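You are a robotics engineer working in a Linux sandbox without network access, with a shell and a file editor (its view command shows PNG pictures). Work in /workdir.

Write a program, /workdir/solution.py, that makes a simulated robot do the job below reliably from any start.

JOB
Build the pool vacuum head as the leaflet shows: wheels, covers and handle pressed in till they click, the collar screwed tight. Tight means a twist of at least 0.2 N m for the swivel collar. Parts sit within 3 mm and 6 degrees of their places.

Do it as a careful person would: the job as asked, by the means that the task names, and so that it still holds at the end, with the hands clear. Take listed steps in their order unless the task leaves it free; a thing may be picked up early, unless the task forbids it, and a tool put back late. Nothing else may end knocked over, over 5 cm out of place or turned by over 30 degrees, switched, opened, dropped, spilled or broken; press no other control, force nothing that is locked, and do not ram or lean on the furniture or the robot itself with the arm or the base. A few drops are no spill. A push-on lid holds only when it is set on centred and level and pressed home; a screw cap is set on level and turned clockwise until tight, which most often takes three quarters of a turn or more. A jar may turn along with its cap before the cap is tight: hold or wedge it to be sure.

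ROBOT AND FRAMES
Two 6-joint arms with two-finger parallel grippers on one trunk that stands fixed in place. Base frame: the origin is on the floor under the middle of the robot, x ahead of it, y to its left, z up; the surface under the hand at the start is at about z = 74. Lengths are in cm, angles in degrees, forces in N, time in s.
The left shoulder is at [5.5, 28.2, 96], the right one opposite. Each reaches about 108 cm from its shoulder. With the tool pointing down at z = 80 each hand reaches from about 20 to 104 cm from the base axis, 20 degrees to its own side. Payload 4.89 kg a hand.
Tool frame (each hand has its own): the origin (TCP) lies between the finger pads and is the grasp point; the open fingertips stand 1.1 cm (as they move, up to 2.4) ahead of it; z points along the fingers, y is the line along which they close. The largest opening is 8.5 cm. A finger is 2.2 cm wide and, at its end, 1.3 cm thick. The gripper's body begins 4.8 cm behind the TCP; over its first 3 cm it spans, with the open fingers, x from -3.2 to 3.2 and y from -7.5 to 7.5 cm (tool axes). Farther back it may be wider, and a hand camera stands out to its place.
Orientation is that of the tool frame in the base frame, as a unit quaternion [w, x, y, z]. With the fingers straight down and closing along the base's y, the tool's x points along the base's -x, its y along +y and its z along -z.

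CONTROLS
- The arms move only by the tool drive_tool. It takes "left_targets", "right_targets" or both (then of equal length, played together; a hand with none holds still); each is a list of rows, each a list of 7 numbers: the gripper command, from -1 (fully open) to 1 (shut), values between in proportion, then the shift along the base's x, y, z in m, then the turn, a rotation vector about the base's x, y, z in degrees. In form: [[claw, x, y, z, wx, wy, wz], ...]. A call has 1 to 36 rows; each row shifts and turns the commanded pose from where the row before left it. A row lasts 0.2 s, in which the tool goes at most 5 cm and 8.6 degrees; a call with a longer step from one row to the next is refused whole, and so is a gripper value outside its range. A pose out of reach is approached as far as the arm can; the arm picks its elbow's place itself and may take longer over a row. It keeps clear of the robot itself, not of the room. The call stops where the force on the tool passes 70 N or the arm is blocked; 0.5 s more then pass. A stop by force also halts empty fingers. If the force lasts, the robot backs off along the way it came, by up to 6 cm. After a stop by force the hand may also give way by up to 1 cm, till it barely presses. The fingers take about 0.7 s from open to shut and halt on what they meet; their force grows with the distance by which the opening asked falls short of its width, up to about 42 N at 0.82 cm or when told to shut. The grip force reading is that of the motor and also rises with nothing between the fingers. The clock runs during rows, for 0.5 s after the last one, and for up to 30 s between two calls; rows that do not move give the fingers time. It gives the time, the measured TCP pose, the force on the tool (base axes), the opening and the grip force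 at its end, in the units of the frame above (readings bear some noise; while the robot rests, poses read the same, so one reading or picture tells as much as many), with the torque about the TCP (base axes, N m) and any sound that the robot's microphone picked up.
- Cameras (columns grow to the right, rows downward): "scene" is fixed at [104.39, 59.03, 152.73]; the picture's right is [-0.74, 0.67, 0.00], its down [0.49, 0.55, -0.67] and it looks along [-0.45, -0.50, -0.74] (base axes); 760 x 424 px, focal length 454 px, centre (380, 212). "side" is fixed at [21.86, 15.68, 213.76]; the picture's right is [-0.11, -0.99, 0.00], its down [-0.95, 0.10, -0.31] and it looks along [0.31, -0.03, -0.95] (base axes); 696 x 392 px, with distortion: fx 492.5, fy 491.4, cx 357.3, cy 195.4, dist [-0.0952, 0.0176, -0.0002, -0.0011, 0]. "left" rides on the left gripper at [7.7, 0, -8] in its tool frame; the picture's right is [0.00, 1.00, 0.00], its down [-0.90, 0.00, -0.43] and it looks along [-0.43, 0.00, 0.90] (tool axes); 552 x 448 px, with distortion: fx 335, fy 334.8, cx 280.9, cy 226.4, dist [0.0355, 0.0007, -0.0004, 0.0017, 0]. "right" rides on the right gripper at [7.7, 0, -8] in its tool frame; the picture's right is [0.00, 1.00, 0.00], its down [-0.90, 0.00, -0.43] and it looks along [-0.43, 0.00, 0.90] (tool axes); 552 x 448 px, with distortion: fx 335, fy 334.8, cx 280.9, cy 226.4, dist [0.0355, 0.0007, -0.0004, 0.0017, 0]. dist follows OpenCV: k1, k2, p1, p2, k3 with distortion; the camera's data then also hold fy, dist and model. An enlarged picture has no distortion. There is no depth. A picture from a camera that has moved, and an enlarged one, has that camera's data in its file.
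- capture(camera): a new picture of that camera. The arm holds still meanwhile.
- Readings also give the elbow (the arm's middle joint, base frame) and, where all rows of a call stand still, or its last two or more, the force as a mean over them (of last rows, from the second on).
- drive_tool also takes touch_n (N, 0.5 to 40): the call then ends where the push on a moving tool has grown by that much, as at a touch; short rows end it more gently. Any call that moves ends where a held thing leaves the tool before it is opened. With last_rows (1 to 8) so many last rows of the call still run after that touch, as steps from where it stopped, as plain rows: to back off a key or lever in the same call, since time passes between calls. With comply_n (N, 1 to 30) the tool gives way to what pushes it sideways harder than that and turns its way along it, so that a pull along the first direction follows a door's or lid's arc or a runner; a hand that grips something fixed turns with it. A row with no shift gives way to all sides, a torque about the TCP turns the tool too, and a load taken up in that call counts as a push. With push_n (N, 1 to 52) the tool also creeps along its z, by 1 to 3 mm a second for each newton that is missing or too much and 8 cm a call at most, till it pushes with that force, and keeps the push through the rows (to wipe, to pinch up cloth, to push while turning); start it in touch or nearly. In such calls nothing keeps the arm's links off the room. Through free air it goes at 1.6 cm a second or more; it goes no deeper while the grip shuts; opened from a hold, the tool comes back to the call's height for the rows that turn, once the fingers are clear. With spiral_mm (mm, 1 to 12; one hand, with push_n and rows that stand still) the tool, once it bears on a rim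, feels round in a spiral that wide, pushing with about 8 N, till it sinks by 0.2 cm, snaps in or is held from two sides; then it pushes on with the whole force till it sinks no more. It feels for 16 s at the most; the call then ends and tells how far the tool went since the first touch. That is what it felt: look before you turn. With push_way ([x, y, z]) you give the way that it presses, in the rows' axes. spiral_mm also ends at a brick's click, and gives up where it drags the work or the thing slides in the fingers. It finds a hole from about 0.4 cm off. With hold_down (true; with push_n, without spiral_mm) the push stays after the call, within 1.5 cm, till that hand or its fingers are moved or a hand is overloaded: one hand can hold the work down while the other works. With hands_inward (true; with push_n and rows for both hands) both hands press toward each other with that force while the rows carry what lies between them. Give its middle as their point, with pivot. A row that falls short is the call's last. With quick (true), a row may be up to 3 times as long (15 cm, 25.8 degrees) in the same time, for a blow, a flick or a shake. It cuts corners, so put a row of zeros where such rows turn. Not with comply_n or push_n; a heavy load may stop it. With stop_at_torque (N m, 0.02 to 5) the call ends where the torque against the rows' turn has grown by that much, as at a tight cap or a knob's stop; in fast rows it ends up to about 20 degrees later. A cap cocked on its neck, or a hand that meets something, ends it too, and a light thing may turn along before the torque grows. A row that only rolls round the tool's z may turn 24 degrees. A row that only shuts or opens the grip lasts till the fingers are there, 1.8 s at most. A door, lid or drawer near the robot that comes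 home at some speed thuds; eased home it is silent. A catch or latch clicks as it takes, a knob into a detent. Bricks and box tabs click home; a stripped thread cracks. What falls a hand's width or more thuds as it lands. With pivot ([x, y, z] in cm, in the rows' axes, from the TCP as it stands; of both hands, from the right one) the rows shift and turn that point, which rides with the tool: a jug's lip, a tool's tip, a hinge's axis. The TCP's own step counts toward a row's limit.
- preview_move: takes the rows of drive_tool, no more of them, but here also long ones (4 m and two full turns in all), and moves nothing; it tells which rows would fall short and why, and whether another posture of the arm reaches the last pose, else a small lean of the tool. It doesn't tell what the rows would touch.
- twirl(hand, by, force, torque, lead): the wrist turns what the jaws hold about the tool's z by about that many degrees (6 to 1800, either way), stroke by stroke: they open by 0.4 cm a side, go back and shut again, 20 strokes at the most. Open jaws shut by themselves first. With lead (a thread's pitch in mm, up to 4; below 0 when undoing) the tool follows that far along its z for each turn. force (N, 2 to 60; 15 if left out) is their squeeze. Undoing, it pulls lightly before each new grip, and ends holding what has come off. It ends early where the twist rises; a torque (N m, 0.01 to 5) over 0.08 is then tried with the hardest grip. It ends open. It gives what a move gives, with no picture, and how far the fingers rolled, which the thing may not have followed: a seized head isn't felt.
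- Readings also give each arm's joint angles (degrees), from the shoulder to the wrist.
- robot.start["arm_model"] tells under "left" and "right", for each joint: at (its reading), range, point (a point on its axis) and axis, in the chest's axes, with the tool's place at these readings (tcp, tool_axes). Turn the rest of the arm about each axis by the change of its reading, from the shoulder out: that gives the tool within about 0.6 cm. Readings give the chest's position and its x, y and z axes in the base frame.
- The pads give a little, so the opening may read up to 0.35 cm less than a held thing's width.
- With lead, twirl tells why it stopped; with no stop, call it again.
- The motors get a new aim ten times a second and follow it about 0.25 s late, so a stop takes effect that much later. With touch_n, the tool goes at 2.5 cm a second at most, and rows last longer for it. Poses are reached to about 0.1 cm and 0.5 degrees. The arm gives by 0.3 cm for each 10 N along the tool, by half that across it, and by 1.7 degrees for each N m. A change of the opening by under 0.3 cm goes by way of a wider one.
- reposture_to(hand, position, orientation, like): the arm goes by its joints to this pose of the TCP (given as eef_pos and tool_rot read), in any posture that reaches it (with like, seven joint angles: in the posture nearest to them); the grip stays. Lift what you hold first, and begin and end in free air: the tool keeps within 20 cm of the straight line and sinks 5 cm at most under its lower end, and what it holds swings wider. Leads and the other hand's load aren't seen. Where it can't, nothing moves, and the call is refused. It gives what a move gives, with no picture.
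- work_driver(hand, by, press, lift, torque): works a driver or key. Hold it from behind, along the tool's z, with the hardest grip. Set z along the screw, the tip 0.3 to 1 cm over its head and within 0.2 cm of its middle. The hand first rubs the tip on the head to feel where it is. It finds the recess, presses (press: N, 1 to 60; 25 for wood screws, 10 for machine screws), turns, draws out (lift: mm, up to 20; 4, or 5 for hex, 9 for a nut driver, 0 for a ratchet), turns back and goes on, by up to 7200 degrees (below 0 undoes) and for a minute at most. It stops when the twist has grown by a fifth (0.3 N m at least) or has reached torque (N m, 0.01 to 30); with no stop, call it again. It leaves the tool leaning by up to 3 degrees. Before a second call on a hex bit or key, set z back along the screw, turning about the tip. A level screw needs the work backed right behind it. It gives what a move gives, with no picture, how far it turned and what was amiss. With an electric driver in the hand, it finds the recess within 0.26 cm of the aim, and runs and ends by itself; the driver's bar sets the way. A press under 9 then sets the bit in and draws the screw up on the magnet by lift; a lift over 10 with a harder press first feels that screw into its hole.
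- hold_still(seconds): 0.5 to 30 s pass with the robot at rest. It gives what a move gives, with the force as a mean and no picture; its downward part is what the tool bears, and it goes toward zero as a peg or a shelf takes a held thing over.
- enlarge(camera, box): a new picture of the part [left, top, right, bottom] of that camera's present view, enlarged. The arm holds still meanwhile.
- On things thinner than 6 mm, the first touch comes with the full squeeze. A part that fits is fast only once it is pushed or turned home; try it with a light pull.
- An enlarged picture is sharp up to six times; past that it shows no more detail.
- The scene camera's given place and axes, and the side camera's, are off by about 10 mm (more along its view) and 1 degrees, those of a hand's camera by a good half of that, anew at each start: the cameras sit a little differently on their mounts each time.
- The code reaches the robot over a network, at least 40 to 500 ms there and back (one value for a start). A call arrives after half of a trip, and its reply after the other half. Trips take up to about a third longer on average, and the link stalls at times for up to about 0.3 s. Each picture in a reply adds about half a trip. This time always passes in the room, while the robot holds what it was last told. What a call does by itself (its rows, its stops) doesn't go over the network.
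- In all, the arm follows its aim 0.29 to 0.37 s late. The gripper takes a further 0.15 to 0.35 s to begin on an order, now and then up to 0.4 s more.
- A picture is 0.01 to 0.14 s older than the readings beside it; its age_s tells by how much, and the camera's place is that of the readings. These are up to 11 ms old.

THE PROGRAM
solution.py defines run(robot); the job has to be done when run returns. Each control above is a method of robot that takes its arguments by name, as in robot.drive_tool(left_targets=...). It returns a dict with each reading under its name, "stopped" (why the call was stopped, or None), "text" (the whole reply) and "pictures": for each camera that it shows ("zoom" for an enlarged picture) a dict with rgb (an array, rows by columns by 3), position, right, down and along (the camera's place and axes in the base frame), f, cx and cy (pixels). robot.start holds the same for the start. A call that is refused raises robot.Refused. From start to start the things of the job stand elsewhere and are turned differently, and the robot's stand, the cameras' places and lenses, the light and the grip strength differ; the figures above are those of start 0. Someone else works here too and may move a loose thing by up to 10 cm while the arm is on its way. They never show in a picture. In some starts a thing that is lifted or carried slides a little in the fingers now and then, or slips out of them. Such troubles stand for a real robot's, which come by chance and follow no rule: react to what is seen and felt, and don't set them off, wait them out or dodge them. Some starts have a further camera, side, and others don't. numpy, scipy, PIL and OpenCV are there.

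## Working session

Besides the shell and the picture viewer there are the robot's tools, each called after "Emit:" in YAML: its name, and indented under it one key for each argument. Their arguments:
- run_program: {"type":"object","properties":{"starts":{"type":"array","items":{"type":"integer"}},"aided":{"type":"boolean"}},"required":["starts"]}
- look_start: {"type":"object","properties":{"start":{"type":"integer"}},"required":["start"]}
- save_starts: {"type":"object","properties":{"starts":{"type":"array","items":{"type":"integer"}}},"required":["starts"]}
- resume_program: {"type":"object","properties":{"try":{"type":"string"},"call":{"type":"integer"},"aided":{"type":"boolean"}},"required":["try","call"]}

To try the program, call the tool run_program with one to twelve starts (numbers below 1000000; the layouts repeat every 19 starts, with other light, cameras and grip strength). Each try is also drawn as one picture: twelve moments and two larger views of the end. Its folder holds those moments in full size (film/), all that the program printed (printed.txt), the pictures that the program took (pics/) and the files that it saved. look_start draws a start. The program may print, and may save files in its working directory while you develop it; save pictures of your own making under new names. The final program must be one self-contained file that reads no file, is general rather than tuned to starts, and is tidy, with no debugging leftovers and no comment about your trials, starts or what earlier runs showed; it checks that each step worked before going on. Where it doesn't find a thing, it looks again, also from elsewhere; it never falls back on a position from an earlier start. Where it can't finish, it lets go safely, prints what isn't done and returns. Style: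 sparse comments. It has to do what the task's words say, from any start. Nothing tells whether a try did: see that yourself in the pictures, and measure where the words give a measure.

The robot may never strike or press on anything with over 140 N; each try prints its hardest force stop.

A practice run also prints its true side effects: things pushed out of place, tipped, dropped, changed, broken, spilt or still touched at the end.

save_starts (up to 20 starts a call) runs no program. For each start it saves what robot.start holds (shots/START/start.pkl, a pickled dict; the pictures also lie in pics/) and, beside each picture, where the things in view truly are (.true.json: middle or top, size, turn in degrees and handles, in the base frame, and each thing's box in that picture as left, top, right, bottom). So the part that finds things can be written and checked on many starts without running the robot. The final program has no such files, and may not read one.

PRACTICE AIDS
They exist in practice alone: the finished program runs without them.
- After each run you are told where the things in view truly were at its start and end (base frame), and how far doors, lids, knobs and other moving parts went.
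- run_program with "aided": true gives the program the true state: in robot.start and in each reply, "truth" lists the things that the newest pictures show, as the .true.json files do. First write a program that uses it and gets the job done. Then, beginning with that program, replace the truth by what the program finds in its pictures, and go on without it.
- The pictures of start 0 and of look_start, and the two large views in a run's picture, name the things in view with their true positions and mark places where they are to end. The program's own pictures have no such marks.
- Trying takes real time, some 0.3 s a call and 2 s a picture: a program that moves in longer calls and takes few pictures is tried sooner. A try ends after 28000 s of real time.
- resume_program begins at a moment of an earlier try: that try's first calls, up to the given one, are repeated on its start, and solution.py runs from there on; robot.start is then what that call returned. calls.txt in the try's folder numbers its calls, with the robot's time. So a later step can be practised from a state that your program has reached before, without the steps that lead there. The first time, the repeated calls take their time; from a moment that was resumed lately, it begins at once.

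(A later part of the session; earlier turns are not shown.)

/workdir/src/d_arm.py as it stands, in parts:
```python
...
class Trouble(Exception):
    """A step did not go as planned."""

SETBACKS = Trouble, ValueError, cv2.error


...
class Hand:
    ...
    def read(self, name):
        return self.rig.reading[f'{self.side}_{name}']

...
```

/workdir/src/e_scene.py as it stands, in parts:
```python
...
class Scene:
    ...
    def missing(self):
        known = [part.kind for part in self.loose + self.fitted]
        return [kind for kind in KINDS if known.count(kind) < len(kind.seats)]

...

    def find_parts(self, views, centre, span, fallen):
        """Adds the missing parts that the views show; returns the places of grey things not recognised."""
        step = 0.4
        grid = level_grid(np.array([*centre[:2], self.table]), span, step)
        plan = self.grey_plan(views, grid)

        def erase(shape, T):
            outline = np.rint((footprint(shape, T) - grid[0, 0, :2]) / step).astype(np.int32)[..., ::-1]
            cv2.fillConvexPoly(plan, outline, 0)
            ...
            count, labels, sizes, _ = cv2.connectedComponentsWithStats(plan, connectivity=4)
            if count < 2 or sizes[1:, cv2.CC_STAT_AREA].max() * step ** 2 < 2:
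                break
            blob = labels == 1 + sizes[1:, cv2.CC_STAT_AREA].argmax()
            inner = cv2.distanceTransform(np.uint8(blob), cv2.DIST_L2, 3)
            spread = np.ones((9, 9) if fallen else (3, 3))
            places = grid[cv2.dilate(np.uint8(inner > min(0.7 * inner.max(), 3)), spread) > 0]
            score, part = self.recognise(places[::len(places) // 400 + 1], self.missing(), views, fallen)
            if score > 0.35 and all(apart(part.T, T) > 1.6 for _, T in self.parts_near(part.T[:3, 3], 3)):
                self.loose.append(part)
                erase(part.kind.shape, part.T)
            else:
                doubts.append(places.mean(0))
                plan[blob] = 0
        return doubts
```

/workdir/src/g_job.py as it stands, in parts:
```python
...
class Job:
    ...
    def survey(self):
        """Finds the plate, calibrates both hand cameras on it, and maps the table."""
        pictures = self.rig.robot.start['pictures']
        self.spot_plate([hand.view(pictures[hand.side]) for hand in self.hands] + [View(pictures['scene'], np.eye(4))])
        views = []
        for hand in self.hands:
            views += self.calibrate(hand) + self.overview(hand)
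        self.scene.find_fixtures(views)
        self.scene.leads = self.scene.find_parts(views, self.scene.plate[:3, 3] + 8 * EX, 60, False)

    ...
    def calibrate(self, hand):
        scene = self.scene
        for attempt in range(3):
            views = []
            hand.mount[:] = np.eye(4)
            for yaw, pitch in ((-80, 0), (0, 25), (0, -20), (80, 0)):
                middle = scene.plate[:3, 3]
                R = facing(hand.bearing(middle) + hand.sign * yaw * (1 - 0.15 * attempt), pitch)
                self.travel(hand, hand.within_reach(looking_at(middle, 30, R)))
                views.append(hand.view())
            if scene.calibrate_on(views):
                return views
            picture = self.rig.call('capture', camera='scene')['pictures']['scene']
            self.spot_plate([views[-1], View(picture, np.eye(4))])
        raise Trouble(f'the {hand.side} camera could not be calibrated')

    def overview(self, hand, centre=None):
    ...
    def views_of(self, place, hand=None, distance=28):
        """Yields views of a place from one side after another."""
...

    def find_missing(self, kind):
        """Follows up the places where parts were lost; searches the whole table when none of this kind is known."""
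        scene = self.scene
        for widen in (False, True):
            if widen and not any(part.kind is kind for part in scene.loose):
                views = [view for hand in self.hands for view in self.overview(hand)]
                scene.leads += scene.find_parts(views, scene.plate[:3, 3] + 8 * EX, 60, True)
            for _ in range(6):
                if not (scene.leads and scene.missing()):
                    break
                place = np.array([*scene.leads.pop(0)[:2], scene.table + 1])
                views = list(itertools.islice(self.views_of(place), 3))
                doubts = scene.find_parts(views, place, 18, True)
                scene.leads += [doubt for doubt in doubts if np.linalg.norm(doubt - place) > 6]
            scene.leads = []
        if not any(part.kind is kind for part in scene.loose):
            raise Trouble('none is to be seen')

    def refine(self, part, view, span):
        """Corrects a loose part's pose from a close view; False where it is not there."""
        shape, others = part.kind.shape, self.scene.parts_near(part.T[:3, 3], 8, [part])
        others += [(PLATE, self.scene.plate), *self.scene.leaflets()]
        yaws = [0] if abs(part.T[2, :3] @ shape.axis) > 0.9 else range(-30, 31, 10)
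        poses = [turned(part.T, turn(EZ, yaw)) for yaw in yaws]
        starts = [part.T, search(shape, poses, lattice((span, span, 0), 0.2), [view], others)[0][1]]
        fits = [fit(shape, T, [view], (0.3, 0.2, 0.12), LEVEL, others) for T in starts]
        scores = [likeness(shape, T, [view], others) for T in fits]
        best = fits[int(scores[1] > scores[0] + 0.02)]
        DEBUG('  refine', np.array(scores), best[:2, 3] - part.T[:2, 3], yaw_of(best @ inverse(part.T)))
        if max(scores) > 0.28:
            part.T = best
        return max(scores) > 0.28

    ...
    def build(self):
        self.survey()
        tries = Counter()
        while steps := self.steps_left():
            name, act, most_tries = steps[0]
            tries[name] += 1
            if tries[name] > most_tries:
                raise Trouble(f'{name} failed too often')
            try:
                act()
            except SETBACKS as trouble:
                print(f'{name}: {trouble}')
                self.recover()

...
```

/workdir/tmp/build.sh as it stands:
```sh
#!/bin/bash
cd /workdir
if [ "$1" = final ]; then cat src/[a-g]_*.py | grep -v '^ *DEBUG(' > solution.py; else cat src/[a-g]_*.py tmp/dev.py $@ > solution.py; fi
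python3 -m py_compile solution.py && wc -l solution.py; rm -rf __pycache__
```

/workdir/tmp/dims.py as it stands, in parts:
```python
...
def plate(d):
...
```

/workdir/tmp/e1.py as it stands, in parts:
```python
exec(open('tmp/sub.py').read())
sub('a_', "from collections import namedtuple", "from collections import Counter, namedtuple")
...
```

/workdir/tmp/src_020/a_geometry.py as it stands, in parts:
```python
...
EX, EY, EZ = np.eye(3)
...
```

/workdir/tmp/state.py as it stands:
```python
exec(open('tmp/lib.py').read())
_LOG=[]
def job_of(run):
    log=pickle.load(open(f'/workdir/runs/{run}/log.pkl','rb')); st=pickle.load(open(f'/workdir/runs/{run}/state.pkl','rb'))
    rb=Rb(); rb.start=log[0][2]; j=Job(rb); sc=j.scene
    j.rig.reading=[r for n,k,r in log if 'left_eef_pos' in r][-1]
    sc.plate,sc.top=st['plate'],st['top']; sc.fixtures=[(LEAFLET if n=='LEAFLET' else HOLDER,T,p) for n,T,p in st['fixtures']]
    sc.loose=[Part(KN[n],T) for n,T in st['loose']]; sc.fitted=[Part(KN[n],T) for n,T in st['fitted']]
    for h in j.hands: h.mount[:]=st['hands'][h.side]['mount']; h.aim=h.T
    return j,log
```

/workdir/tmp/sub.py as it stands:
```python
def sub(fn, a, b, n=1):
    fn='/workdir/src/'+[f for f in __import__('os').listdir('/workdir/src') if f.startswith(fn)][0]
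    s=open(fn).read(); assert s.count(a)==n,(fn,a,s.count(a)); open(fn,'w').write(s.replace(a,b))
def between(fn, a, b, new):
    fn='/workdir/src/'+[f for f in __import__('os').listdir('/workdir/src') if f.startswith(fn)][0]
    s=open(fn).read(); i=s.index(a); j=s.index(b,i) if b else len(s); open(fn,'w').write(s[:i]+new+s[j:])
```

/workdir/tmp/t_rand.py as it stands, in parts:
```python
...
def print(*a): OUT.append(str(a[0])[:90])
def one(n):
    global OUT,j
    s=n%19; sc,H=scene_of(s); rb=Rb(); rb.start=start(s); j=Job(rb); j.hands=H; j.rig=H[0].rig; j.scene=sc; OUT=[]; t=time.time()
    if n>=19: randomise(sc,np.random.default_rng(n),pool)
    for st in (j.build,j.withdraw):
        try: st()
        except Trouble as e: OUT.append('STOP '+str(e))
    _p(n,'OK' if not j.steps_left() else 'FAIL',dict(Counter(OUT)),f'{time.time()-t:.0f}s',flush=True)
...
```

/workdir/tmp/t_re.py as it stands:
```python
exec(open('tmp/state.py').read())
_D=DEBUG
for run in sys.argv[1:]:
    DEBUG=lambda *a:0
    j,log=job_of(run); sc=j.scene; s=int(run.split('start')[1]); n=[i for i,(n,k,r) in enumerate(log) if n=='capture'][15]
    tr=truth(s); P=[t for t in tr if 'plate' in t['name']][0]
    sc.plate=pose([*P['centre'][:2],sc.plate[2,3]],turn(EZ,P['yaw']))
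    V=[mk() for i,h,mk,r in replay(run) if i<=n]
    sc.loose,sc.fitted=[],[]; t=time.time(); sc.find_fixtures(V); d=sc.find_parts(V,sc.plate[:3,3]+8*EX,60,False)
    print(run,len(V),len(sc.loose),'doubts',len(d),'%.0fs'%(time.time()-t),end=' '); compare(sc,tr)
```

```bash
cd /workdir && cat > tmp/e.py <<'EOF'
exec(open('tmp/sub.py').read())
sub('d','''SETBACKS = Trouble, ValueError, cv2.error
''','''class Impasse(Exception):
    """The job cannot be finished."""


SETBACKS = Trouble, ValueError, cv2.error
''')
sub('e','''    def find_parts(self, views, centre, span, fallen):''','''    def find_parts(self, views, centre, span, least_score, fallen=True):''')
sub('e','''if score > 0.35 and all(''','''if score > least_score and all(''')
sub('g','''self.scene.plate[:3, 3] + 8 * EX, 60, False)''','''self.scene.plate[:3, 3] + 8 * EX, 60, 0.35, fallen=False)''')
between('g','''    def find_missing(self, kind):''','''    def refine(self''','''    def follow_leads(self, least_score):
        """Looks closely at the places where parts were lost or something unknown showed."""
        scene = self.scene
        for _ in range(6):
            if not (scene.leads and scene.missing()):
                break
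            place = np.array([*scene.leads.pop(0)[:2], scene.table + 1])
            views = list(itertools.islice(self.views_of(place), 3))
            doubts = scene.find_parts(views, place, 18, least_score)
            scene.leads += [doubt for doubt in doubts if np.linalg.norm(doubt - place) > 6]
        scene.leads = []

    def find(self, kind):
        """The loose parts of a kind; while none is known, the whole table is searched, ever less strictly."""
        scene, least_scores = self.scene, [0.4, 0.38, 0.35, 0.32]
        self.follow_leads(least_scores[0])
        while not (parts := [part for part in scene.loose if part.kind is kind]):
            if not least_scores:
                raise Impasse(f'a {kind.name} is nowhere to be seen')
            views = [view for hand in self.hands for view in self.overview(hand)]
            scene.leads += scene.find_parts(views, scene.plate[:3, 3] + 8 * EX, 60, least_scores[0])
            self.follow_leads(least_scores.pop(0))
        return parts

''')
sub('g','''        scene = self.scene
        self.find_missing(kind)
        parts = [part for part in scene.loose if part.kind is kind]
''','''        scene, parts = self.scene, self.find(kind)
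''')
sub('g','''raise Trouble(f'{name} failed too often')''','''raise Impasse(f'{name} failed too often')''')
sub('g','''        except SETBACKS as trouble:
            print(f'Stopped: {trouble}')''','''        except (Impasse, *SETBACKS) as trouble:
            print(f'Stopped: {trouble}')''')
EOF
cat tmp/sub.py; python3 tmp/e.py && grep -n "find_missing\|find_parts" src/* tmp/t_rand.py tmp/t_re.py tmp/resume.py tmp/slips2.py tmp/ex1[01].py; grep -n "def refine" -B32 src/g_job.py | head -50
```

```text
def sub(fn, a, b, n=1):
    fn='/workdir/src/'+[f for f in __import__('os').listdir('/workdir/src') if f.startswith(fn)][0]
    s=open(fn).read(); assert s.count(a)==n,(fn,a,s.count(a)); open(fn,'w').write(s.replace(a,b))
def between(fn, a, b, new):
    fn='/workdir/src/'+[f for f in __import__('os').listdir('/workdir/src') if f.startswith(fn)][0]
    s=open(fn).read(); i=s.index(a); j=s.index(b,i) if b else len(s); open(fn,'w').write(s[:i]+new+s[j:])
src/e_scene.py:203:    def find_parts(self, views, centre, span, least_score, fallen=True):
src/g_job.py:88:        self.scene.leads = self.scene.find_parts(views, self.scene.plate[:3, 3] + 8 * EX, 60, 0.35, fallen=False)
src/g_job.py:161:            doubts = scene.find_parts(views, place, 18, least_score)
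src/g_job.py:173:            scene.leads += scene.find_parts(views, scene.plate[:3, 3] + 8 * EX, 60, least_scores[0])
tmp/t_rand.py:17:Job.find_missing=lambda *a:0; Scene.lose=lambda *a:0; Job.survey=lambda s:0
tmp/t_re.py:9:    sc.loose,sc.fitted=[],[]; t=time.time(); sc.find_fixtures(V); d=sc.find_parts(V,sc.plate[:3,3]+8*EX,60,False)
tmp/ex11.py:11:    self.find_missing(WHEEL)
145-            hiding = [(hand.part.kind.shape, hand.T @ hand.part.T)] if hand.part else []
146-            score, T = scene.plate_in(view, 16, either_way=True, hiding=hiding)
147-            DEBUG('relocate', score, T[:3, 3], yaw_of(T))
148-            if score > 0.48:
149-                scene.plate = above(T, scene.plate[2, 3] - T[2, 3])
150-                return
151-        raise Trouble('the plate is not where it was')
152-
153-    def follow_leads(self, least_score):
154-        """Looks closely at the places where parts were lost or something unknown showed."""
155-        scene = self.scene
156-        for _ in range(6):
157-            if not (scene.leads and scene.missing()):
158-                break
159-            place = np.array([*scene.leads.pop(0)[:2], scene.table + 1])
160-            views = list(itertools.islice(self.views_of(place), 3))
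161-            doubts = scene.find_parts(views, place, 18, least_score)
162-            scene.leads += [doubt for doubt in doubts if np.linalg.norm(doubt - place) > 6]
163-        scene.leads = []
164-
165-    def find(self, kind):
166-        """The loose parts of a kind; while none is known, the whole table is searched, ever less strictly."""
167-        scene, least_scores = self.scene, [0.4, 0.38, 0.35, 0.32]
168-        self.follow_leads(least_scores[0])
169-        while not (parts := [part for part in scene.loose if part.kind is kind]):
170-            if not least_scores:
171-                raise Impasse(f'a {kind.name} is nowhere to be seen')
172-            views = [view for hand in self.hands for view in self.overview(hand)]
173-            scene.leads += scene.find_parts(views, scene.plate[:3, 3] + 8 * EX, 60, least_scores[0])
174-            self.follow_leads(least_scores.pop(0))
175-        return parts
176-
177:    def refine(self, part, view, span):
```

```bash
cd /workdir && sed -i 's/Job.find_missing=lambda \*a:0;/Job.follow_leads=lambda *a:0;/; s/except Trouble as e: OUT.append/except (Trouble,Impasse) as e: OUT.append/' tmp/t_rand.py && sed -i 's/60,False)/60,0.35,False)/' tmp/t_re.py && sed -i 's/self.find_missing(WHEEL)/self.find(WHEEL)/' tmp/ex11.py && tmp/build.sh && (OMP_NUM_THREADS=1 timeout 560 python3 tmp/t_rand.py $(seq 0 2 70) > tmp/o1.txt 2>&1 & OMP_NUM_THREADS=1 timeout 560 python3 tmp/t_rand.py $(seq 1 2 70) > tmp/o2.txt 2>&1; wait); sort -n tmp/o1.txt tmp/o2.txt | cut -c1-150 | awk '{printf "%s | ", $0} END{print ""}'
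```

```text
1856 solution.py
0 OK {} 11s | 1 OK {'Rcov': 1} 14s | 2 OK {} 11s | 3 OK {'Rhan': 1} 13s | 4 OK {} 10s | 5 OK {} 12s | 6 OK {'Rwhe0.24': 1} 12s | 7 OK {} 10s | 8 OK {} 10s | 9 OK {} 11s | 10 OK {'Rcov0.24': 1} 10s | 11 OK {} 11s | 12 OK {} 10s | 13 OK {} 10s | 14 OK {} 13s | 15 OK {} 10s | 16 OK {'Rhan': 1} 14s | 17 OK {} 11s | 18 OK {'Rwhe0.24': 3, 'Rhan': 1} 21s | 19 OK {} 12s | 20 OK {} 11s | 21 OK {} 11s | 22 OK {'Rwhe0.24': 1, 'Rhan': 1} 20s | 23 OK {'Rwei0.24': 1, 'Rcov0.24': 1} 12s | 24 OK {} 14s | 25 OK {'Rwhe0.24': 1, 'Rwei0.24': 1} 25s | 26 OK {} 12s | 27 OK {'Rwhe0.24': 1} 13s | 28 OK {'Rwhe0.24': 2} 21s | 29 OK {'Rhan': 1, 'Rwei0.24': 1, 'Rcov0.24': 1} 17s | 30 OK {} 12s | 31 OK {} 14s | 32 OK {} 14s | 33 OK {'Rwhe0.24': 1} 23s | 34 OK {} 13s | 35 OK {} 13s | 36 OK {'Rhan': 1} 38s | 37 OK {'Rwhe0.24': 1, 'Rwei0.24': 1} 30s | 38 OK {'Rhan': 1} 17s | 39 OK {'Rhan': 1} 25s | 40 OK {} 12s | 41 OK {'Rhan': 1, 'Rcov0.24': 1} 16s | 42 OK {} 12s | 43 OK {'Rhan': 1} 24s | 44 OK {'Rwhe0.24': 1, 'Rcov': 1} 24s | 45 OK {} 13s | 46 OK {'Rwhe0.24': 1} 15s | 47 OK {'Rhan': 1, 'Rwei0.24': 1} 16s | 48 OK {'Rwei0.24': 1, 'Rswi0.24': 1} 14s | 49 OK {} 15s | 50 OK {} 13s | 51 OK {'Rswi': 1} 14s | 52 OK {'Rwhe0.24': 1} 21s | 53 OK {} 13s | 54 OK {'Rcol': 1, 'Rcov0.24': 1} 15s | 55 OK {'Rhan': 1} 17s | 56 OK {'Rwhe0.24': 1, 'Rhan': 1} 27s | 57 OK {} 13s | 58 OK {'Rhan': 1} 25s | 59 OK {'Rhan': 1} 21s | 60 OK {'Rwei0.24': 1} 14s | 61 FAIL {'Rhan': 1, 'fitting the cover: there is no way to take hold of it': 12, 'STOP fitting the cover failed too often': 1} 18s | 62 OK {} 17s | 63 OK {'Rwhe0.24': 2, 'Rhan': 1} 29s | 64 OK {} 13s | 65 OK {'Rhan': 1, 'Rcov': 1} 18s | 66 OK {} 13s | 67 OK {'Rwei0.24': 1} 13s | 68 OK {} 13s | 
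```

Emit:
run_program:
  starts: [2034,2035,2036,2037,2038,2039,2040,2041,2042,2043,2044,2045]

```text
start 2034: the program ran to its end; ended at 548 s after 232 calls; force stops 0; side effects: none; picture: runs/030_start2034/film.png
truly, at the start (base frame, cm): vacuum plate middle [59.7, 7.8, 75.8], turned -90.0 degrees; steel weight middle [76.6, 0.4, 74.9], turned -7.0 degrees; steel weight middle [77.7, -14.1, 74.9], turned -174.0 degrees; steel weight middle [53.7, -13.5, 74.9], turned 39.0 degrees; steel weight middle [70.7, -13.7, 74.9], turned -101.0 degrees; hose swivel middle [73.7, 13.1, 76.0], turned 176.0 degrees; vacuum wheel middle [81.2, 16.1, 76.0], turned 158.0 degrees; vacuum wheel middle [48.7, 39.8, 76.0], turned 53.0 degrees; vacuum wheel middle [61.9, 52.5, 76.0], turned -171.0 degrees; vacuum wheel middle [85.0, 25.1, 76.0], turned -40.0 degrees; weight cover middle [83.2, 7.4, 75.1], turned 81.0 degrees; weight cover middle [72.8, -6.3, 75.1], turned 18.0 degrees; swivel collar middle [69.5, -27.0, 74.9], turned -170.0 degrees; pole handle middle [74.4, 22.1, 79.9], turned 109.0 degrees; parts holder middle [63.8, 36.0, 74.6], turned -90.0 degrees
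truly, at the end (base frame, cm): vacuum plate middle [59.8, 7.9, 75.8], turned -90.0 degrees; steel weight middle [60.9, 16.3, 76.3], turned -90.0 degrees; steel weight middle [58.7, -0.3, 76.3], turned -89.0 degrees; steel weight middle [58.7, 16.2, 76.3], turned 92.0 degrees; steel weight middle [60.9, -0.3, 76.3], turned -90.0 degrees; hose swivel middle [62.4, 8.0, 78.5], turned 177.0 degrees; vacuum wheel middle [63.8, 22.0, 76.1], turned 91.0 degrees; vacuum wheel middle [63.9, -6.0, 76.1], turned 89.0 degrees; vacuum wheel middle [55.8, 21.9, 76.1], turned -91.0 degrees; vacuum wheel middle [55.9, -6.1, 76.1], turned -90.0 degrees; weight cover middle [59.8, -0.4, 76.6], turned 90.0 degrees; weight cover middle [59.8, 16.2, 76.6], turned 0.0 degrees; swivel collar middle [62.4, 7.9, 76.7], turned 10.0 degrees; pole handle middle [54.6, 7.9, 81.3], turned 90.0 degrees; parts holder middle [63.8, 36.0, 74.6], turned -90.0 degrees
The vacuum head is built.
calls 233 cpu 36 wall 1250 t 547.5

start 2035: the program ran to its end; ended at 584 s after 226 calls; force stops 0; side effects: none; picture: runs/030_start2035/film.png
truly, at the start (base frame, cm): vacuum plate middle [73.9, -3.1, 75.8], turned -92.0 degrees; steel weight middle [70.7, -42.5, 74.9], turned 121.0 degrees; steel weight middle [62.3, -25.4, 74.9], turned 28.0 degrees; steel weight middle [87.2, -46.9, 74.9], turned -138.0 degrees; steel weight middle [70.2, -23.5, 74.9], turned -178.0 degrees; hose swivel middle [93.7, 0.4, 76.0], turned 13.0 degrees; vacuum wheel middle [79.9, 37.1, 76.0], turned -107.0 degrees; vacuum wheel middle [60.1, 21.9, 76.0], turned -51.0 degrees; vacuum wheel middle [87.3, -6.5, 76.0], turned 93.0 degrees; vacuum wheel middle [95.5, 12.5, 76.0], turned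 16.0 degrees; weight cover middle [80.1, -31.2, 75.1], turned -139.0 degrees; weight cover middle [68.6, -34.9, 75.1], turned 4.0 degrees; swivel collar middle [90.5, -33.7, 74.9], turned 108.0 degrees; pole handle middle [72.2, 32.6, 79.9], turned -124.0 degrees; parts holder middle [78.8, 21.0, 74.6], turned -90.0 degrees
truly, at the end (base frame, cm): vacuum plate middle [73.0, -3.0, 75.8], turned -93.0 degrees; steel weight middle [71.5, -11.2, 76.3], turned 87.0 degrees; steel weight middle [74.6, 5.2, 76.3], turned 86.0 degrees; steel weight middle [72.4, 5.4, 76.3], turned -92.0 degrees; steel weight middle [73.7, -11.4, 76.3], turned -93.0 degrees; hose swivel middle [75.6, -3.2, 78.5], turned 9.0 degrees; vacuum wheel middle [77.8, 10.7, 76.1], turned 87.0 degrees; vacuum wheel middle [68.3, -16.8, 76.1], turned -93.0 degrees; vacuum wheel middle [76.3, -17.2, 76.1], turned 87.0 degrees; vacuum wheel middle [69.8, 11.2, 76.1], turned 87.0 degrees; weight cover middle [72.6, -11.3, 76.6], turned 176.0 degrees; weight cover middle [73.5, 5.3, 76.6], turned -3.0 degrees; swivel collar middle [75.6, -3.2, 76.7], turned -74.0 degrees; pole handle middle [67.9, -2.7, 81.3], turned -93.0 degrees
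fitting the wheel: the fingers did not close on it
The vacuum head is built.
calls 227 cpu 34 wall 1284 t 584.3

start 2036: the program ran to its end; ended at 663 s after 269 calls; force stops 0; side effects: none; picture: runs/030_start2036/film.png
truly, at the start (base frame, cm): vacuum plate middle [73.7, -2.8, 75.8], turned -88.0 degrees; steel weight middle [76.8, -29.5, 74.9], turned 0.0 degrees; steel weight middle [95.0, -39.8, 74.9], turned -144.0 degrees; steel weight middle [73.5, -22.6, 74.9], turned 166.0 degrees; steel weight middle [72.1, -34.5, 74.9], turned -121.0 degrees; hose swivel middle [98.5, 6.3, 76.0], turned -98.0 degrees; vacuum wheel middle [67.0, 18.3, 76.0], turned 128.0 degrees; vacuum wheel middle [61.6, 26.1, 76.0], turned 15.0 degrees; vacuum wheel middle [94.9, 21.1, 76.0], turned 42.0 degrees; vacuum wheel middle [93.4, 13.0, 76.0], turned -153.0 degrees; weight cover middle [93.2, -1.2, 75.1], turned 87.0 degrees; weight cover middle [89.8, -31.1, 75.1], turned -100.0 degrees; swivel collar middle [80.8, -40.3, 74.9], turned 51.0 degrees; pole handle middle [85.6, 12.5, 79.9], turned -55.0 degrees; parts holder middle [78.8, 26.0, 74.6], turned -90.0 degrees
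truly, at the end (base frame, cm): vacuum plate middle [73.7, -2.8, 75.8], turned -89.0 degrees; steel weight middle [74.6, 5.5, 76.3], turned -88.0 degrees; steel weight middle [74.9, -11.1, 76.3], turned -88.0 degrees; steel weight middle [72.4, 5.4, 76.3], turned 91.0 degrees; steel weight middle [72.7, -11.1, 76.3], turned -88.0 degrees; hose swivel middle [76.2, -2.8, 78.5], turned -97.0 degrees; vacuum wheel middle [69.4, 11.1, 76.1], turned 91.0 degrees; vacuum wheel middle [78.0, -16.7, 76.1], turned 91.0 degrees; vacuum wheel middle [70.0, -16.9, 76.1], turned 92.0 degrees; vacuum wheel middle [77.4, 11.3, 76.1], turned -88.0 degrees; weight cover middle [73.8, -11.1, 76.6], turned 92.0 degrees; weight cover middle [73.5, 5.5, 76.6], turned -88.0 degrees; swivel collar middle [76.3, -2.8, 76.7], turned -128.0 degrees; pole handle middle [68.5, -2.9, 81.3], turned -88.0 degrees
fitting the wheel: the fingers did not close on it
fitting the wheel: the left hand did not get through: stopped in row 8 (left hand): the held thing left the tool; the commanded pose is now the measured one
fitting the wheel: it is not where it was
The vacuum head is built.
calls 270 cpu 53 wall 1376 t 662.7

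start 2037: the program ran to its end; ended at 579 s after 253 calls; force stops 0; side effects: none; picture: runs/030_start2037/film.png
truly, at the start (base frame, cm): vacuum plate middle [75.6, 8.1, 75.8], turned -89.0 degrees; steel weight middle [63.6, 4.5, 74.9], turned -133.0 degrees; steel weight middle [71.0, -13.4, 74.9], turned -22.0 degrees; steel weight middle [93.9, -33.7, 74.9], turned -166.0 degrees; steel weight middle [90.1, 2.0, 74.9], turned 126.0 degrees; hose swivel middle [62.4, 37.9, 76.0], turned 5.0 degrees; vacuum wheel middle [73.2, 51.0, 76.0], turned 114.0 degrees; vacuum wheel middle [94.4, 9.2, 76.0], turned -73.0 degrees; vacuum wheel middle [93.8, 33.5, 76.0], turned 133.0 degrees; vacuum wheel middle [91.6, 23.7, 76.0], turned -43.0 degrees; weight cover middle [90.4, -12.9, 75.1], turned -28.0 degrees; weight cover middle [82.3, -29.9, 75.1], turned 16.0 degrees; swivel collar middle [98.0, -23.0, 74.9], turned 55.0 degrees; pole handle middle [85.8, 44.6, 79.9], turned -105.0 degrees; parts holder middle [78.8, 36.0, 74.6], turned -90.0 degrees
truly, at the end (base frame, cm): vacuum plate middle [75.2, 8.0, 75.8], turned -90.0 degrees; steel weight middle [74.1, 16.4, 76.3], turned 90.0 degrees; steel weight middle [76.4, 16.4, 76.3], turned -90.0 degrees; steel weight middle [74.2, -0.2, 76.3], turned -90.0 degrees; steel weight middle [76.4, -0.3, 76.3], turned 90.0 degrees; hose swivel middle [77.8, 8.0, 78.5], turned 7.0 degrees; vacuum wheel middle [71.2, -5.9, 76.1], turned 90.0 degrees; vacuum wheel middle [79.3, 22.0, 76.1], turned -91.0 degrees; vacuum wheel middle [71.3, 22.1, 76.1], turned 91.0 degrees; vacuum wheel middle [79.2, -6.0, 76.1], turned -90.0 degrees; weight cover middle [75.3, 16.3, 76.6], turned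 0.0 degrees; weight cover middle [75.2, -0.3, 76.6], turned 0.0 degrees; swivel collar middle [77.8, 8.0, 76.7], turned -124.0 degrees; pole handle middle [70.0, 8.1, 81.3], turned -91.0 degrees
fitting the wheel: the fingers did not close on it
fitting the swivel: the left hand did not get through: stopped in row 12 (left hand): the held thing left the tool; the commanded pose is now the measured one
The vacuum head is built.
calls 254 cpu 36 wall 1274 t 578.9

start 2038: the program ran to its end; ended at 525 s after 217 calls; force stops 0; side effects: none; picture: runs/030_start2038/film.png
truly, at the start (base frame, cm): vacuum plate middle [66.3, -21.8, 75.8], turned -90.0 degrees; steel weight middle [60.3, -58.0, 74.9], turned 24.0 degrees; steel weight middle [85.7, -27.1, 74.9], turned -164.0 degrees; steel weight middle [55.7, -24.7, 74.9], turned -110.0 degrees; steel weight middle [61.5, -45.0, 74.9], turned 131.0 degrees; hose swivel middle [97.0, -23.6, 76.0], turned 69.0 degrees; vacuum wheel middle [74.3, 20.9, 76.0], turned 15.0 degrees; vacuum wheel middle [79.0, -3.9, 76.0], turned 12.0 degrees; vacuum wheel middle [58.9, 2.6, 76.0], turned -20.0 degrees; vacuum wheel middle [90.2, -4.6, 76.0], turned -53.0 degrees; weight cover middle [90.7, -36.2, 75.1], turned 170.0 degrees; weight cover middle [83.4, -57.9, 75.1], turned -2.0 degrees; swivel collar middle [82.2, -19.1, 74.9], turned -136.0 degrees; pole handle middle [81.3, -33.5, 79.9], turned -129.0 degrees; parts holder middle [73.8, 6.0, 74.6], turned -90.0 degrees
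truly, at the end (base frame, cm): vacuum plate middle [65.7, -21.9, 75.8], turned -92.0 degrees; steel weight middle [67.2, -13.6, 76.3], turned 88.0 degrees; steel weight middle [66.5, -30.3, 76.3], turned 88.0 degrees; steel weight middle [65.0, -13.5, 76.3], turned -92.0 degrees; steel weight middle [64.3, -30.1, 76.3], turned 89.0 degrees; hose swivel middle [68.3, -22.0, 78.5], turned 66.0 degrees; vacuum wheel middle [62.2, -7.7, 76.1], turned 87.0 degrees; vacuum wheel middle [61.2, -35.7, 76.1], turned 88.0 degrees; vacuum wheel middle [69.2, -36.0, 76.1], turned -92.0 degrees; vacuum wheel middle [70.2, -8.0, 76.1], turned -92.0 degrees; weight cover middle [65.4, -30.2, 76.6], turned 178.0 degrees; weight cover middle [66.0, -13.6, 76.6], turned -2.0 degrees; swivel collar middle [68.3, -22.0, 76.7], turned 42.0 degrees; pole handle middle [60.5, -21.7, 81.3], turned -92.0 degrees
The vacuum head is built.
calls 218 cpu 32 wall 1200 t 524.6

start 2039: the program ran to its end; ended at 639 s after 268 calls; force stops 0; side effects: none; picture: runs/030_start2039/film.png
truly, at the start (base frame, cm): vacuum plate middle [75.7, -6.7, 75.8], turned -91.0 degrees; steel weight middle [69.7, -34.0, 74.9], turned -50.0 degrees; steel weight middle [93.6, -23.5, 74.9], turned 11.0 degrees; steel weight middle [63.5, -41.5, 74.9], turned 41.0 degrees; steel weight middle [100.9, -35.8, 74.9], turned 134.0 degrees; hose swivel middle [91.7, 5.8, 76.0], turned 153.0 degrees; vacuum wheel middle [62.5, 10.7, 76.0], turned 0.0 degrees; vacuum wheel middle [91.5, 30.9, 75.5], turned 91.0 degrees; vacuum wheel middle [71.8, 34.5, 76.0], turned -178.0 degrees; vacuum wheel middle [75.6, 13.5, 76.0], turned -77.0 degrees; weight cover middle [81.0, -32.0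, 75.1], turned 135.0 degrees; weight cover middle [90.4, -33.0, 75.1], turned -178.0 degrees; swivel collar middle [89.9, -3.0, 74.9], turned -90.0 degrees; pole handle middle [77.4, 33.7, 79.9], turned 65.0 degrees; parts holder middle [78.8, 21.0, 74.6], turned -90.0 degrees
truly, at the end (base frame, cm): vacuum plate middle [75.5, -6.8, 75.8], turned -93.0 degrees; steel weight middle [74.9, 1.5, 76.3], turned -93.0 degrees; steel weight middle [74.0, -15.0, 76.3], turned -92.0 degrees; steel weight middle [77.1, 1.5, 76.3], turned 87.0 degrees; steel weight middle [76.3, -15.2, 76.3], turned -93.0 degrees; hose swivel middle [78.1, -6.9, 78.5], turned 151.0 degrees; vacuum wheel middle [78.8, -20.9, 76.1], turned 87.0 degrees; vacuum wheel middle [80.2, 7.0, 76.1], turned 87.0 degrees; vacuum wheel middle [72.2, 7.4, 76.1], turned -93.0 degrees; vacuum wheel middle [70.8, -20.5, 76.1], turned -93.0 degrees; weight cover middle [75.1, -15.1, 76.6], turned 177.0 degrees; weight cover middle [75.9, 1.5, 76.6], turned 177.0 degrees; swivel collar middle [78.1, -6.9, 76.7], turned 90.0 degrees; pole handle middle [70.3, -6.5, 81.3], turned 87.0 degrees
fitting the wheel: the left hand did not get through: stopped in row 17 (left hand): the held thing left the tool; the commanded pose is now the measured one
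fitting the weight: the fingers did not close on it
fitting the weight: the right hand did not get through: stopped in row 8 (right hand): the held thing left the tool; the commanded pose is now the measured one
The vacuum head is built.
calls 269 cpu 46 wall 1258 t 638.7

start 2040: the program ran to its end; ended at 503 s after 213 calls; force stops 0; side effects: none; picture: runs/030_start2040/film.png
truly, at the start (base frame, cm): vacuum plate middle [66.6, 10.8, 75.8], turned 78.0 degrees; steel weight middle [89.1, 6.9, 74.9], turned 168.0 degrees; steel weight middle [59.6, -16.9, 74.9], turned 8.0 degrees; steel weight middle [89.3, -11.5, 74.9], turned 82.0 degrees; steel weight middle [64.8, -26.8, 74.9], turned -68.0 degrees; hose swivel middle [94.0, 43.1, 76.0], turned -146.0 degrees; vacuum wheel middle [93.5, 27.7, 76.0], turned -146.0 degrees; vacuum wheel middle [92.5, 13.1, 76.0], turned 86.0 degrees; vacuum wheel middle [58.7, 40.1, 76.0], turned 180.0 degrees; vacuum wheel middle [85.2, 25.2, 76.0], turned 128.0 degrees; weight cover middle [82.9, -2.2, 75.1], turned -108.0 degrees; weight cover middle [71.4, -13.9, 75.1], turned -133.0 degrees; swivel collar middle [93.0, -0.9, 74.9], turned 100.0 degrees; pole handle middle [61.9, 47.2, 79.9], turned -66.0 degrees; parts holder middle [73.8, 36.0, 74.6], turned -90.0 degrees
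truly, at the end (base frame, cm): vacuum plate middle [66.2, 10.8, 75.8], turned 78.0 degrees; steel weight middle [65.6, 2.5, 76.3], turned 77.0 degrees; steel weight middle [67.0, 19.2, 76.3], turned -102.0 degrees; steel weight middle [69.1, 18.7, 76.3], turned 78.0 degrees; steel weight middle [63.4, 2.9, 76.3], turned -102.0 degrees; hose swivel middle [63.7, 11.4, 78.5], turned -143.0 degrees; vacuum wheel middle [59.3, -2.0, 76.1], turned -102.0 degrees; vacuum wheel middle [65.3, 25.4, 76.1], turned 78.0 degrees; vacuum wheel middle [73.1, 23.7, 76.1], turned -102.0 degrees; vacuum wheel middle [67.1, -3.7, 76.1], turned 78.0 degrees; weight cover middle [68.0, 18.9, 76.6], turned -103.0 degrees; weight cover middle [64.5, 2.7, 76.6], turned -102.0 degrees; swivel collar middle [63.7, 11.4, 76.7], turned -76.0 degrees; pole handle middle [71.3, 9.7, 81.3], turned -103.0 degrees
The vacuum head is built.
calls 214 cpu 31 wall 1178 t 503.1

start 2041: the program ran to its end; ended at 491 s after 213 calls; force stops 0; side effects: none; picture: runs/030_start2041/film.png
truly, at the start (base frame, cm): vacuum plate middle [68.8, -2.8, 75.8], turned -94.0 degrees; steel weight middle [57.8, -25.5, 74.9], turned 129.0 degrees; steel weight middle [56.6, -19.6, 74.9], turned 125.0 degrees; steel weight middle [81.5, -14.8, 74.9], turned -114.0 degrees; steel weight middle [89.9, -26.1, 74.9], turned 60.0 degrees; hose swivel middle [90.5, -0.6, 76.0], turned 146.0 degrees; vacuum wheel middle [58.5, 28.8, 76.0], turned 19.0 degrees; vacuum wheel middle [67.5, 40.0, 76.0], turned -150.0 degrees; vacuum wheel middle [58.4, 18.9, 76.0], turned -120.0 degrees; vacuum wheel middle [88.4, 18.1, 76.0], turned 160.0 degrees; weight cover middle [92.9, -17.7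, 75.1], turned 93.0 degrees; weight cover middle [62.8, -44.7, 75.1], turned 172.0 degrees; swivel collar middle [75.2, -28.2, 74.9], turned 129.0 degrees; pole handle middle [94.9, 8.2, 79.9], turned -106.0 degrees; parts holder middle [73.8, 26.0, 74.6], turned -90.0 degrees
truly, at the end (base frame, cm): vacuum plate middle [68.5, -2.5, 75.8], turned -96.0 degrees; steel weight middle [68.7, -10.9, 76.3], turned 83.0 degrees; steel weight middle [66.5, -10.7, 76.3], turned 84.0 degrees; steel weight middle [68.3, 5.9, 76.3], turned -96.0 degrees; steel weight middle [70.6, 5.6, 76.3], turned 84.0 degrees; hose swivel middle [71.1, -2.8, 78.5], turned 139.0 degrees; vacuum wheel middle [63.0, -16.0, 76.1], turned 83.0 degrees; vacuum wheel middle [74.1, 10.9, 76.1], turned -96.0 degrees; vacuum wheel middle [70.9, -16.9, 76.1], turned -96.0 degrees; vacuum wheel middle [66.1, 11.8, 76.1], turned 84.0 degrees; weight cover middle [67.6, -10.8, 76.6], turned 84.0 degrees; weight cover middle [69.4, 5.7, 76.6], turned 174.0 degrees; swivel collar middle [71.1, -2.8, 76.7], turned -58.0 degrees; pole handle middle [63.3, -1.9, 81.3], turned -95.0 degrees
The vacuum head is built.
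calls 214 cpu 29 wall 1205 t 490.7

start 2042: the program ran to its end; ended at 522 s after 217 calls; force stops 0; side effects: none; picture: runs/030_start2042/film.png
truly, at the start (base frame, cm): vacuum plate middle [75.4, 0.9, 75.8], turned -90.0 degrees; steel weight middle [70.6, -48.3, 74.9], turned -101.0 degrees; steel weight middle [80.8, -42.7, 74.9], turned -37.0 degrees; steel weight middle [63.0, -39.8, 74.9], turned 109.0 degrees; steel weight middle [89.6, -28.6, 74.9], turned -17.0 degrees; hose swivel middle [93.9, 6.7, 76.0], turned 165.0 degrees; vacuum wheel middle [65.5, 38.5, 76.0], turned -96.0 degrees; vacuum wheel middle [89.0, 13.8, 76.0], turned 158.0 degrees; vacuum wheel middle [63.0, 16.7, 76.0], turned 126.0 degrees; vacuum wheel middle [91.8, -7.6, 76.0], turned 83.0 degrees; weight cover middle [79.6, -23.3, 75.1], turned 60.0 degrees; weight cover middle [98.2, -24.2, 75.1], turned 5.0 degrees; swivel collar middle [69.1, -24.1, 74.9], turned -99.0 degrees; pole handle middle [64.0, 24.1, 79.9], turned -113.0 degrees; parts holder middle [78.8, 26.0, 74.6], turned -90.0 degrees
truly, at the end (base frame, cm): vacuum plate middle [75.2, 0.9, 75.8], turned -91.0 degrees; steel weight middle [74.3, 9.2, 76.3], turned -92.0 degrees; steel weight middle [76.5, 9.2, 76.3], turned -91.0 degrees; steel weight middle [76.1, -7.4, 76.3], turned 88.0 degrees; steel weight middle [73.8, -7.4, 76.3], turned -91.0 degrees; hose swivel middle [77.7, 0.8, 78.5], turned 164.0 degrees; vacuum wheel middle [79.5, 14.8, 76.1], turned -91.0 degrees; vacuum wheel middle [70.8, -13.0, 76.1], turned 89.0 degrees; vacuum wheel middle [71.5, 15.0, 76.1], turned 88.0 degrees; vacuum wheel middle [78.8, -13.2, 76.1], turned 89.0 degrees; weight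 cover middle [75.3, 9.2, 76.6], turned 89.0 degrees; weight cover middle [75.0, -7.4, 76.6], turned -1.0 degrees; swivel collar middle [77.8, 0.8, 76.7], turned 81.0 degrees; pole handle middle [70.0, 1.0, 81.3], turned -91.0 degrees
The vacuum head is built.
calls 218 cpu 32 wall 1165 t 521.7

start 2043: the program ran to its end; ended at 555 s after 237 calls; force stops 0; side effects: none; picture: runs/030_start2043/film.png
truly, at the start (base frame, cm): vacuum plate middle [72.7, 5.7, 75.8], turned -89.0 degrees; steel weight middle [74.4, -37.5, 74.9], turned 152.0 degrees; steel weight middle [76.1, -21.1, 74.9], turned 132.0 degrees; steel weight middle [86.1, -20.7, 74.9], turned 115.0 degrees; steel weight middle [90.1, -26.8, 74.9], turned -47.0 degrees; hose swivel middle [85.1, 16.3, 76.0], turned 107.0 degrees; vacuum wheel middle [83.6, 48.9, 76.0], turned 85.0 degrees; vacuum wheel middle [93.7, 20.4, 76.0], turned 25.0 degrees; vacuum wheel middle [67.5, 26.6, 76.0], turned 170.0 degrees; vacuum wheel middle [75.6, 48.6, 76.0], turned -120.0 degrees; weight cover middle [91.5, -1.9, 75.1], turned 49.0 degrees; weight cover middle [101.1, -13.7, 75.1], turned -104.0 degrees; swivel collar middle [94.6, 7.2, 74.9], turned 86.0 degrees; pole handle middle [63.8, 36.3, 79.9], turned -92.0 degrees; parts holder middle [78.8, 36.0, 74.6], turned -90.0 degrees
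truly, at the end (base frame, cm): vacuum plate middle [72.7, 5.7, 75.8], turned -89.0 degrees; steel weight middle [71.4, 14.0, 76.3], turned 91.0 degrees; steel weight middle [73.7, 14.0, 76.3], turned 91.0 degrees; steel weight middle [71.8, -2.6, 76.3], turned 91.0 degrees; steel weight middle [73.9, -2.5, 76.3], turned -89.0 degrees; hose swivel middle [75.3, 5.7, 78.5], turned 109.0 degrees; vacuum wheel middle [77.0, -8.2, 76.1], turned 91.0 degrees; vacuum wheel middle [76.4, 19.7, 76.1], turned 91.0 degrees; vacuum wheel middle [69.0, -8.4, 76.1], turned 91.0 degrees; vacuum wheel middle [68.4, 19.6, 76.1], turned 91.0 degrees; weight cover middle [72.5, 14.0, 76.6], turned 91.0 degrees; weight cover middle [72.9, -2.6, 76.6], turned -179.0 degrees; swivel collar middle [75.3, 5.7, 76.7], turned -91.0 degrees; pole handle middle [67.5, 5.6, 81.3], turned -89.0 degrees
fitting the wheel: the fingers did not close on it
The vacuum head is built.
calls 238 cpu 33 wall 1020 t 555.2

start 2044: the program ran to its end; ended at 562 s after 218 calls; force stops 0; side effects: none; picture: runs/030_start2044/film.png
truly, at the start (base frame, cm): vacuum plate middle [67.6, -9.1, 75.8], turned -88.0 degrees; steel weight middle [58.4, -32.4, 74.9], turned -117.0 degrees; steel weight middle [58.7, -47.6, 74.9], turned 42.0 degrees; steel weight middle [81.1, -10.1, 74.9], turned 116.0 degrees; steel weight middle [67.2, -40.9, 74.9], turned 164.0 degrees; hose swivel middle [87.1, 5.3, 76.0], turned -103.0 degrees; vacuum wheel middle [98.9, 12.3, 76.0], turned -103.0 degrees; vacuum wheel middle [89.9, -3.3, 76.0], turned -26.0 degrees; vacuum wheel middle [60.6, 30.9, 76.0], turned 53.0 degrees; vacuum wheel middle [95.9, 22.2, 76.0], turned 75.0 degrees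; weight cover middle [65.5, -32.1, 75.1], turned -118.0 degrees; weight cover middle [82.4, -31.2, 75.1], turned -67.0 degrees; swivel collar middle [85.0, -20.1, 74.9], turned -87.0 degrees; pole handle middle [61.1, 12.4, 79.9], turned -73.0 degrees; parts holder middle [73.8, 21.0, 74.6], turned -90.0 degrees
truly, at the end (base frame, cm): vacuum plate middle [67.9, -9.4, 75.8], turned -86.0 degrees; steel weight middle [68.5, -1.0, 76.3], turned -87.0 degrees; steel weight middle [69.5, -17.6, 76.3], turned 94.0 degrees; steel weight middle [66.2, -1.1, 76.3], turned 94.0 degrees; steel weight middle [67.2, -17.8, 76.3], turned 92.0 degrees; hose swivel middle [70.4, -9.2, 78.5], turned -99.0 degrees; vacuum wheel middle [71.0, 4.9, 76.1], turned -86.0 degrees; vacuum wheel middle [72.7, -23.1, 76.1], turned -87.0 degrees; vacuum wheel middle [64.7, -23.6, 76.1], turned 93.0 degrees; vacuum wheel middle [63.0, 4.4, 76.1], turned 93.0 degrees; weight cover middle [68.4, -17.7, 76.6], turned -86.0 degrees; weight cover middle [67.4, -1.1, 76.6], turned -87.0 degrees; swivel collar middle [70.5, -9.2, 76.7], turned 96.0 degrees; pole handle middle [62.7, -9.7, 81.3], turned -86.0 degrees
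The vacuum head is built.
calls 219 cpu 32 wall 1164 t 561.8

start 2045: the program ran to its end; ended at 569 s after 229 calls; force stops 0; side effects: none; picture: runs/030_start2045/film.png
truly, at the start (base frame, cm): vacuum plate middle [68.0, 8.0, 75.8], turned -90.0 degrees; steel weight middle [67.6, -36.5, 74.9], turned 153.0 degrees; steel weight middle [56.3, -4.3, 74.9], turned -31.0 degrees; steel weight middle [95.3, -23.0, 74.9], turned -110.0 degrees; steel weight middle [74.7, -25.7, 74.9], turned 94.0 degrees; hose swivel middle [94.5, -6.4, 76.0], turned -177.0 degrees; vacuum wheel middle [65.0, 50.8, 76.0], turned -165.0 degrees; vacuum wheel middle [56.4, 16.1, 76.0], turned 21.0 degrees; vacuum wheel middle [91.4, 38.9, 76.0], turned 130.0 degrees; vacuum wheel middle [83.4, 19.2, 76.0], turned 41.0 degrees; weight cover middle [84.6, 3.9, 75.1], turned 40.0 degrees; weight cover middle [83.8, -5.4, 75.1], turned -118.0 degrees; swivel collar middle [83.4, -21.2, 74.9], turned -4.0 degrees; pole handle middle [72.4, 50.1, 79.9], turned -117.0 degrees; parts holder middle [73.8, 36.0, 74.6], turned -90.0 degrees
truly, at the end (base frame, cm): vacuum plate middle [68.3, 7.9, 75.8], turned -91.0 degrees; steel weight middle [67.1, -0.4, 76.3], turned 89.0 degrees; steel weight middle [69.5, 16.2, 76.3], turned -91.0 degrees; steel weight middle [69.2, -0.4, 76.3], turned -91.0 degrees; steel weight middle [67.3, 16.2, 76.3], turned 89.0 degrees; hose swivel middle [70.8, 7.8, 78.5], turned -177.0 degrees; vacuum wheel middle [72.5, 21.8, 76.1], turned 89.0 degrees; vacuum wheel middle [64.0, -6.0, 76.1], turned 89.0 degrees; vacuum wheel middle [64.5, 22.0, 76.1], turned 89.0 degrees; vacuum wheel middle [72.0, -6.2, 76.1],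 turned 89.0 degrees; weight cover middle [68.1, -0.4, 76.6], turned -1.0 degrees; weight cover middle [68.4, 16.2, 76.6], turned -91.0 degrees; swivel collar middle [70.9, 7.9, 76.7], turned 178.0 degrees; pole handle middle [63.1, 8.0, 81.3], turned -91.0 degrees
fitting the wheel: the left hand did not get through: stopped in row 14 (left hand): the held thing left the tool; the commanded pose is now the measured one
The vacuum head is built.
calls 230 cpu 34 wall 1201 t 568.6
```

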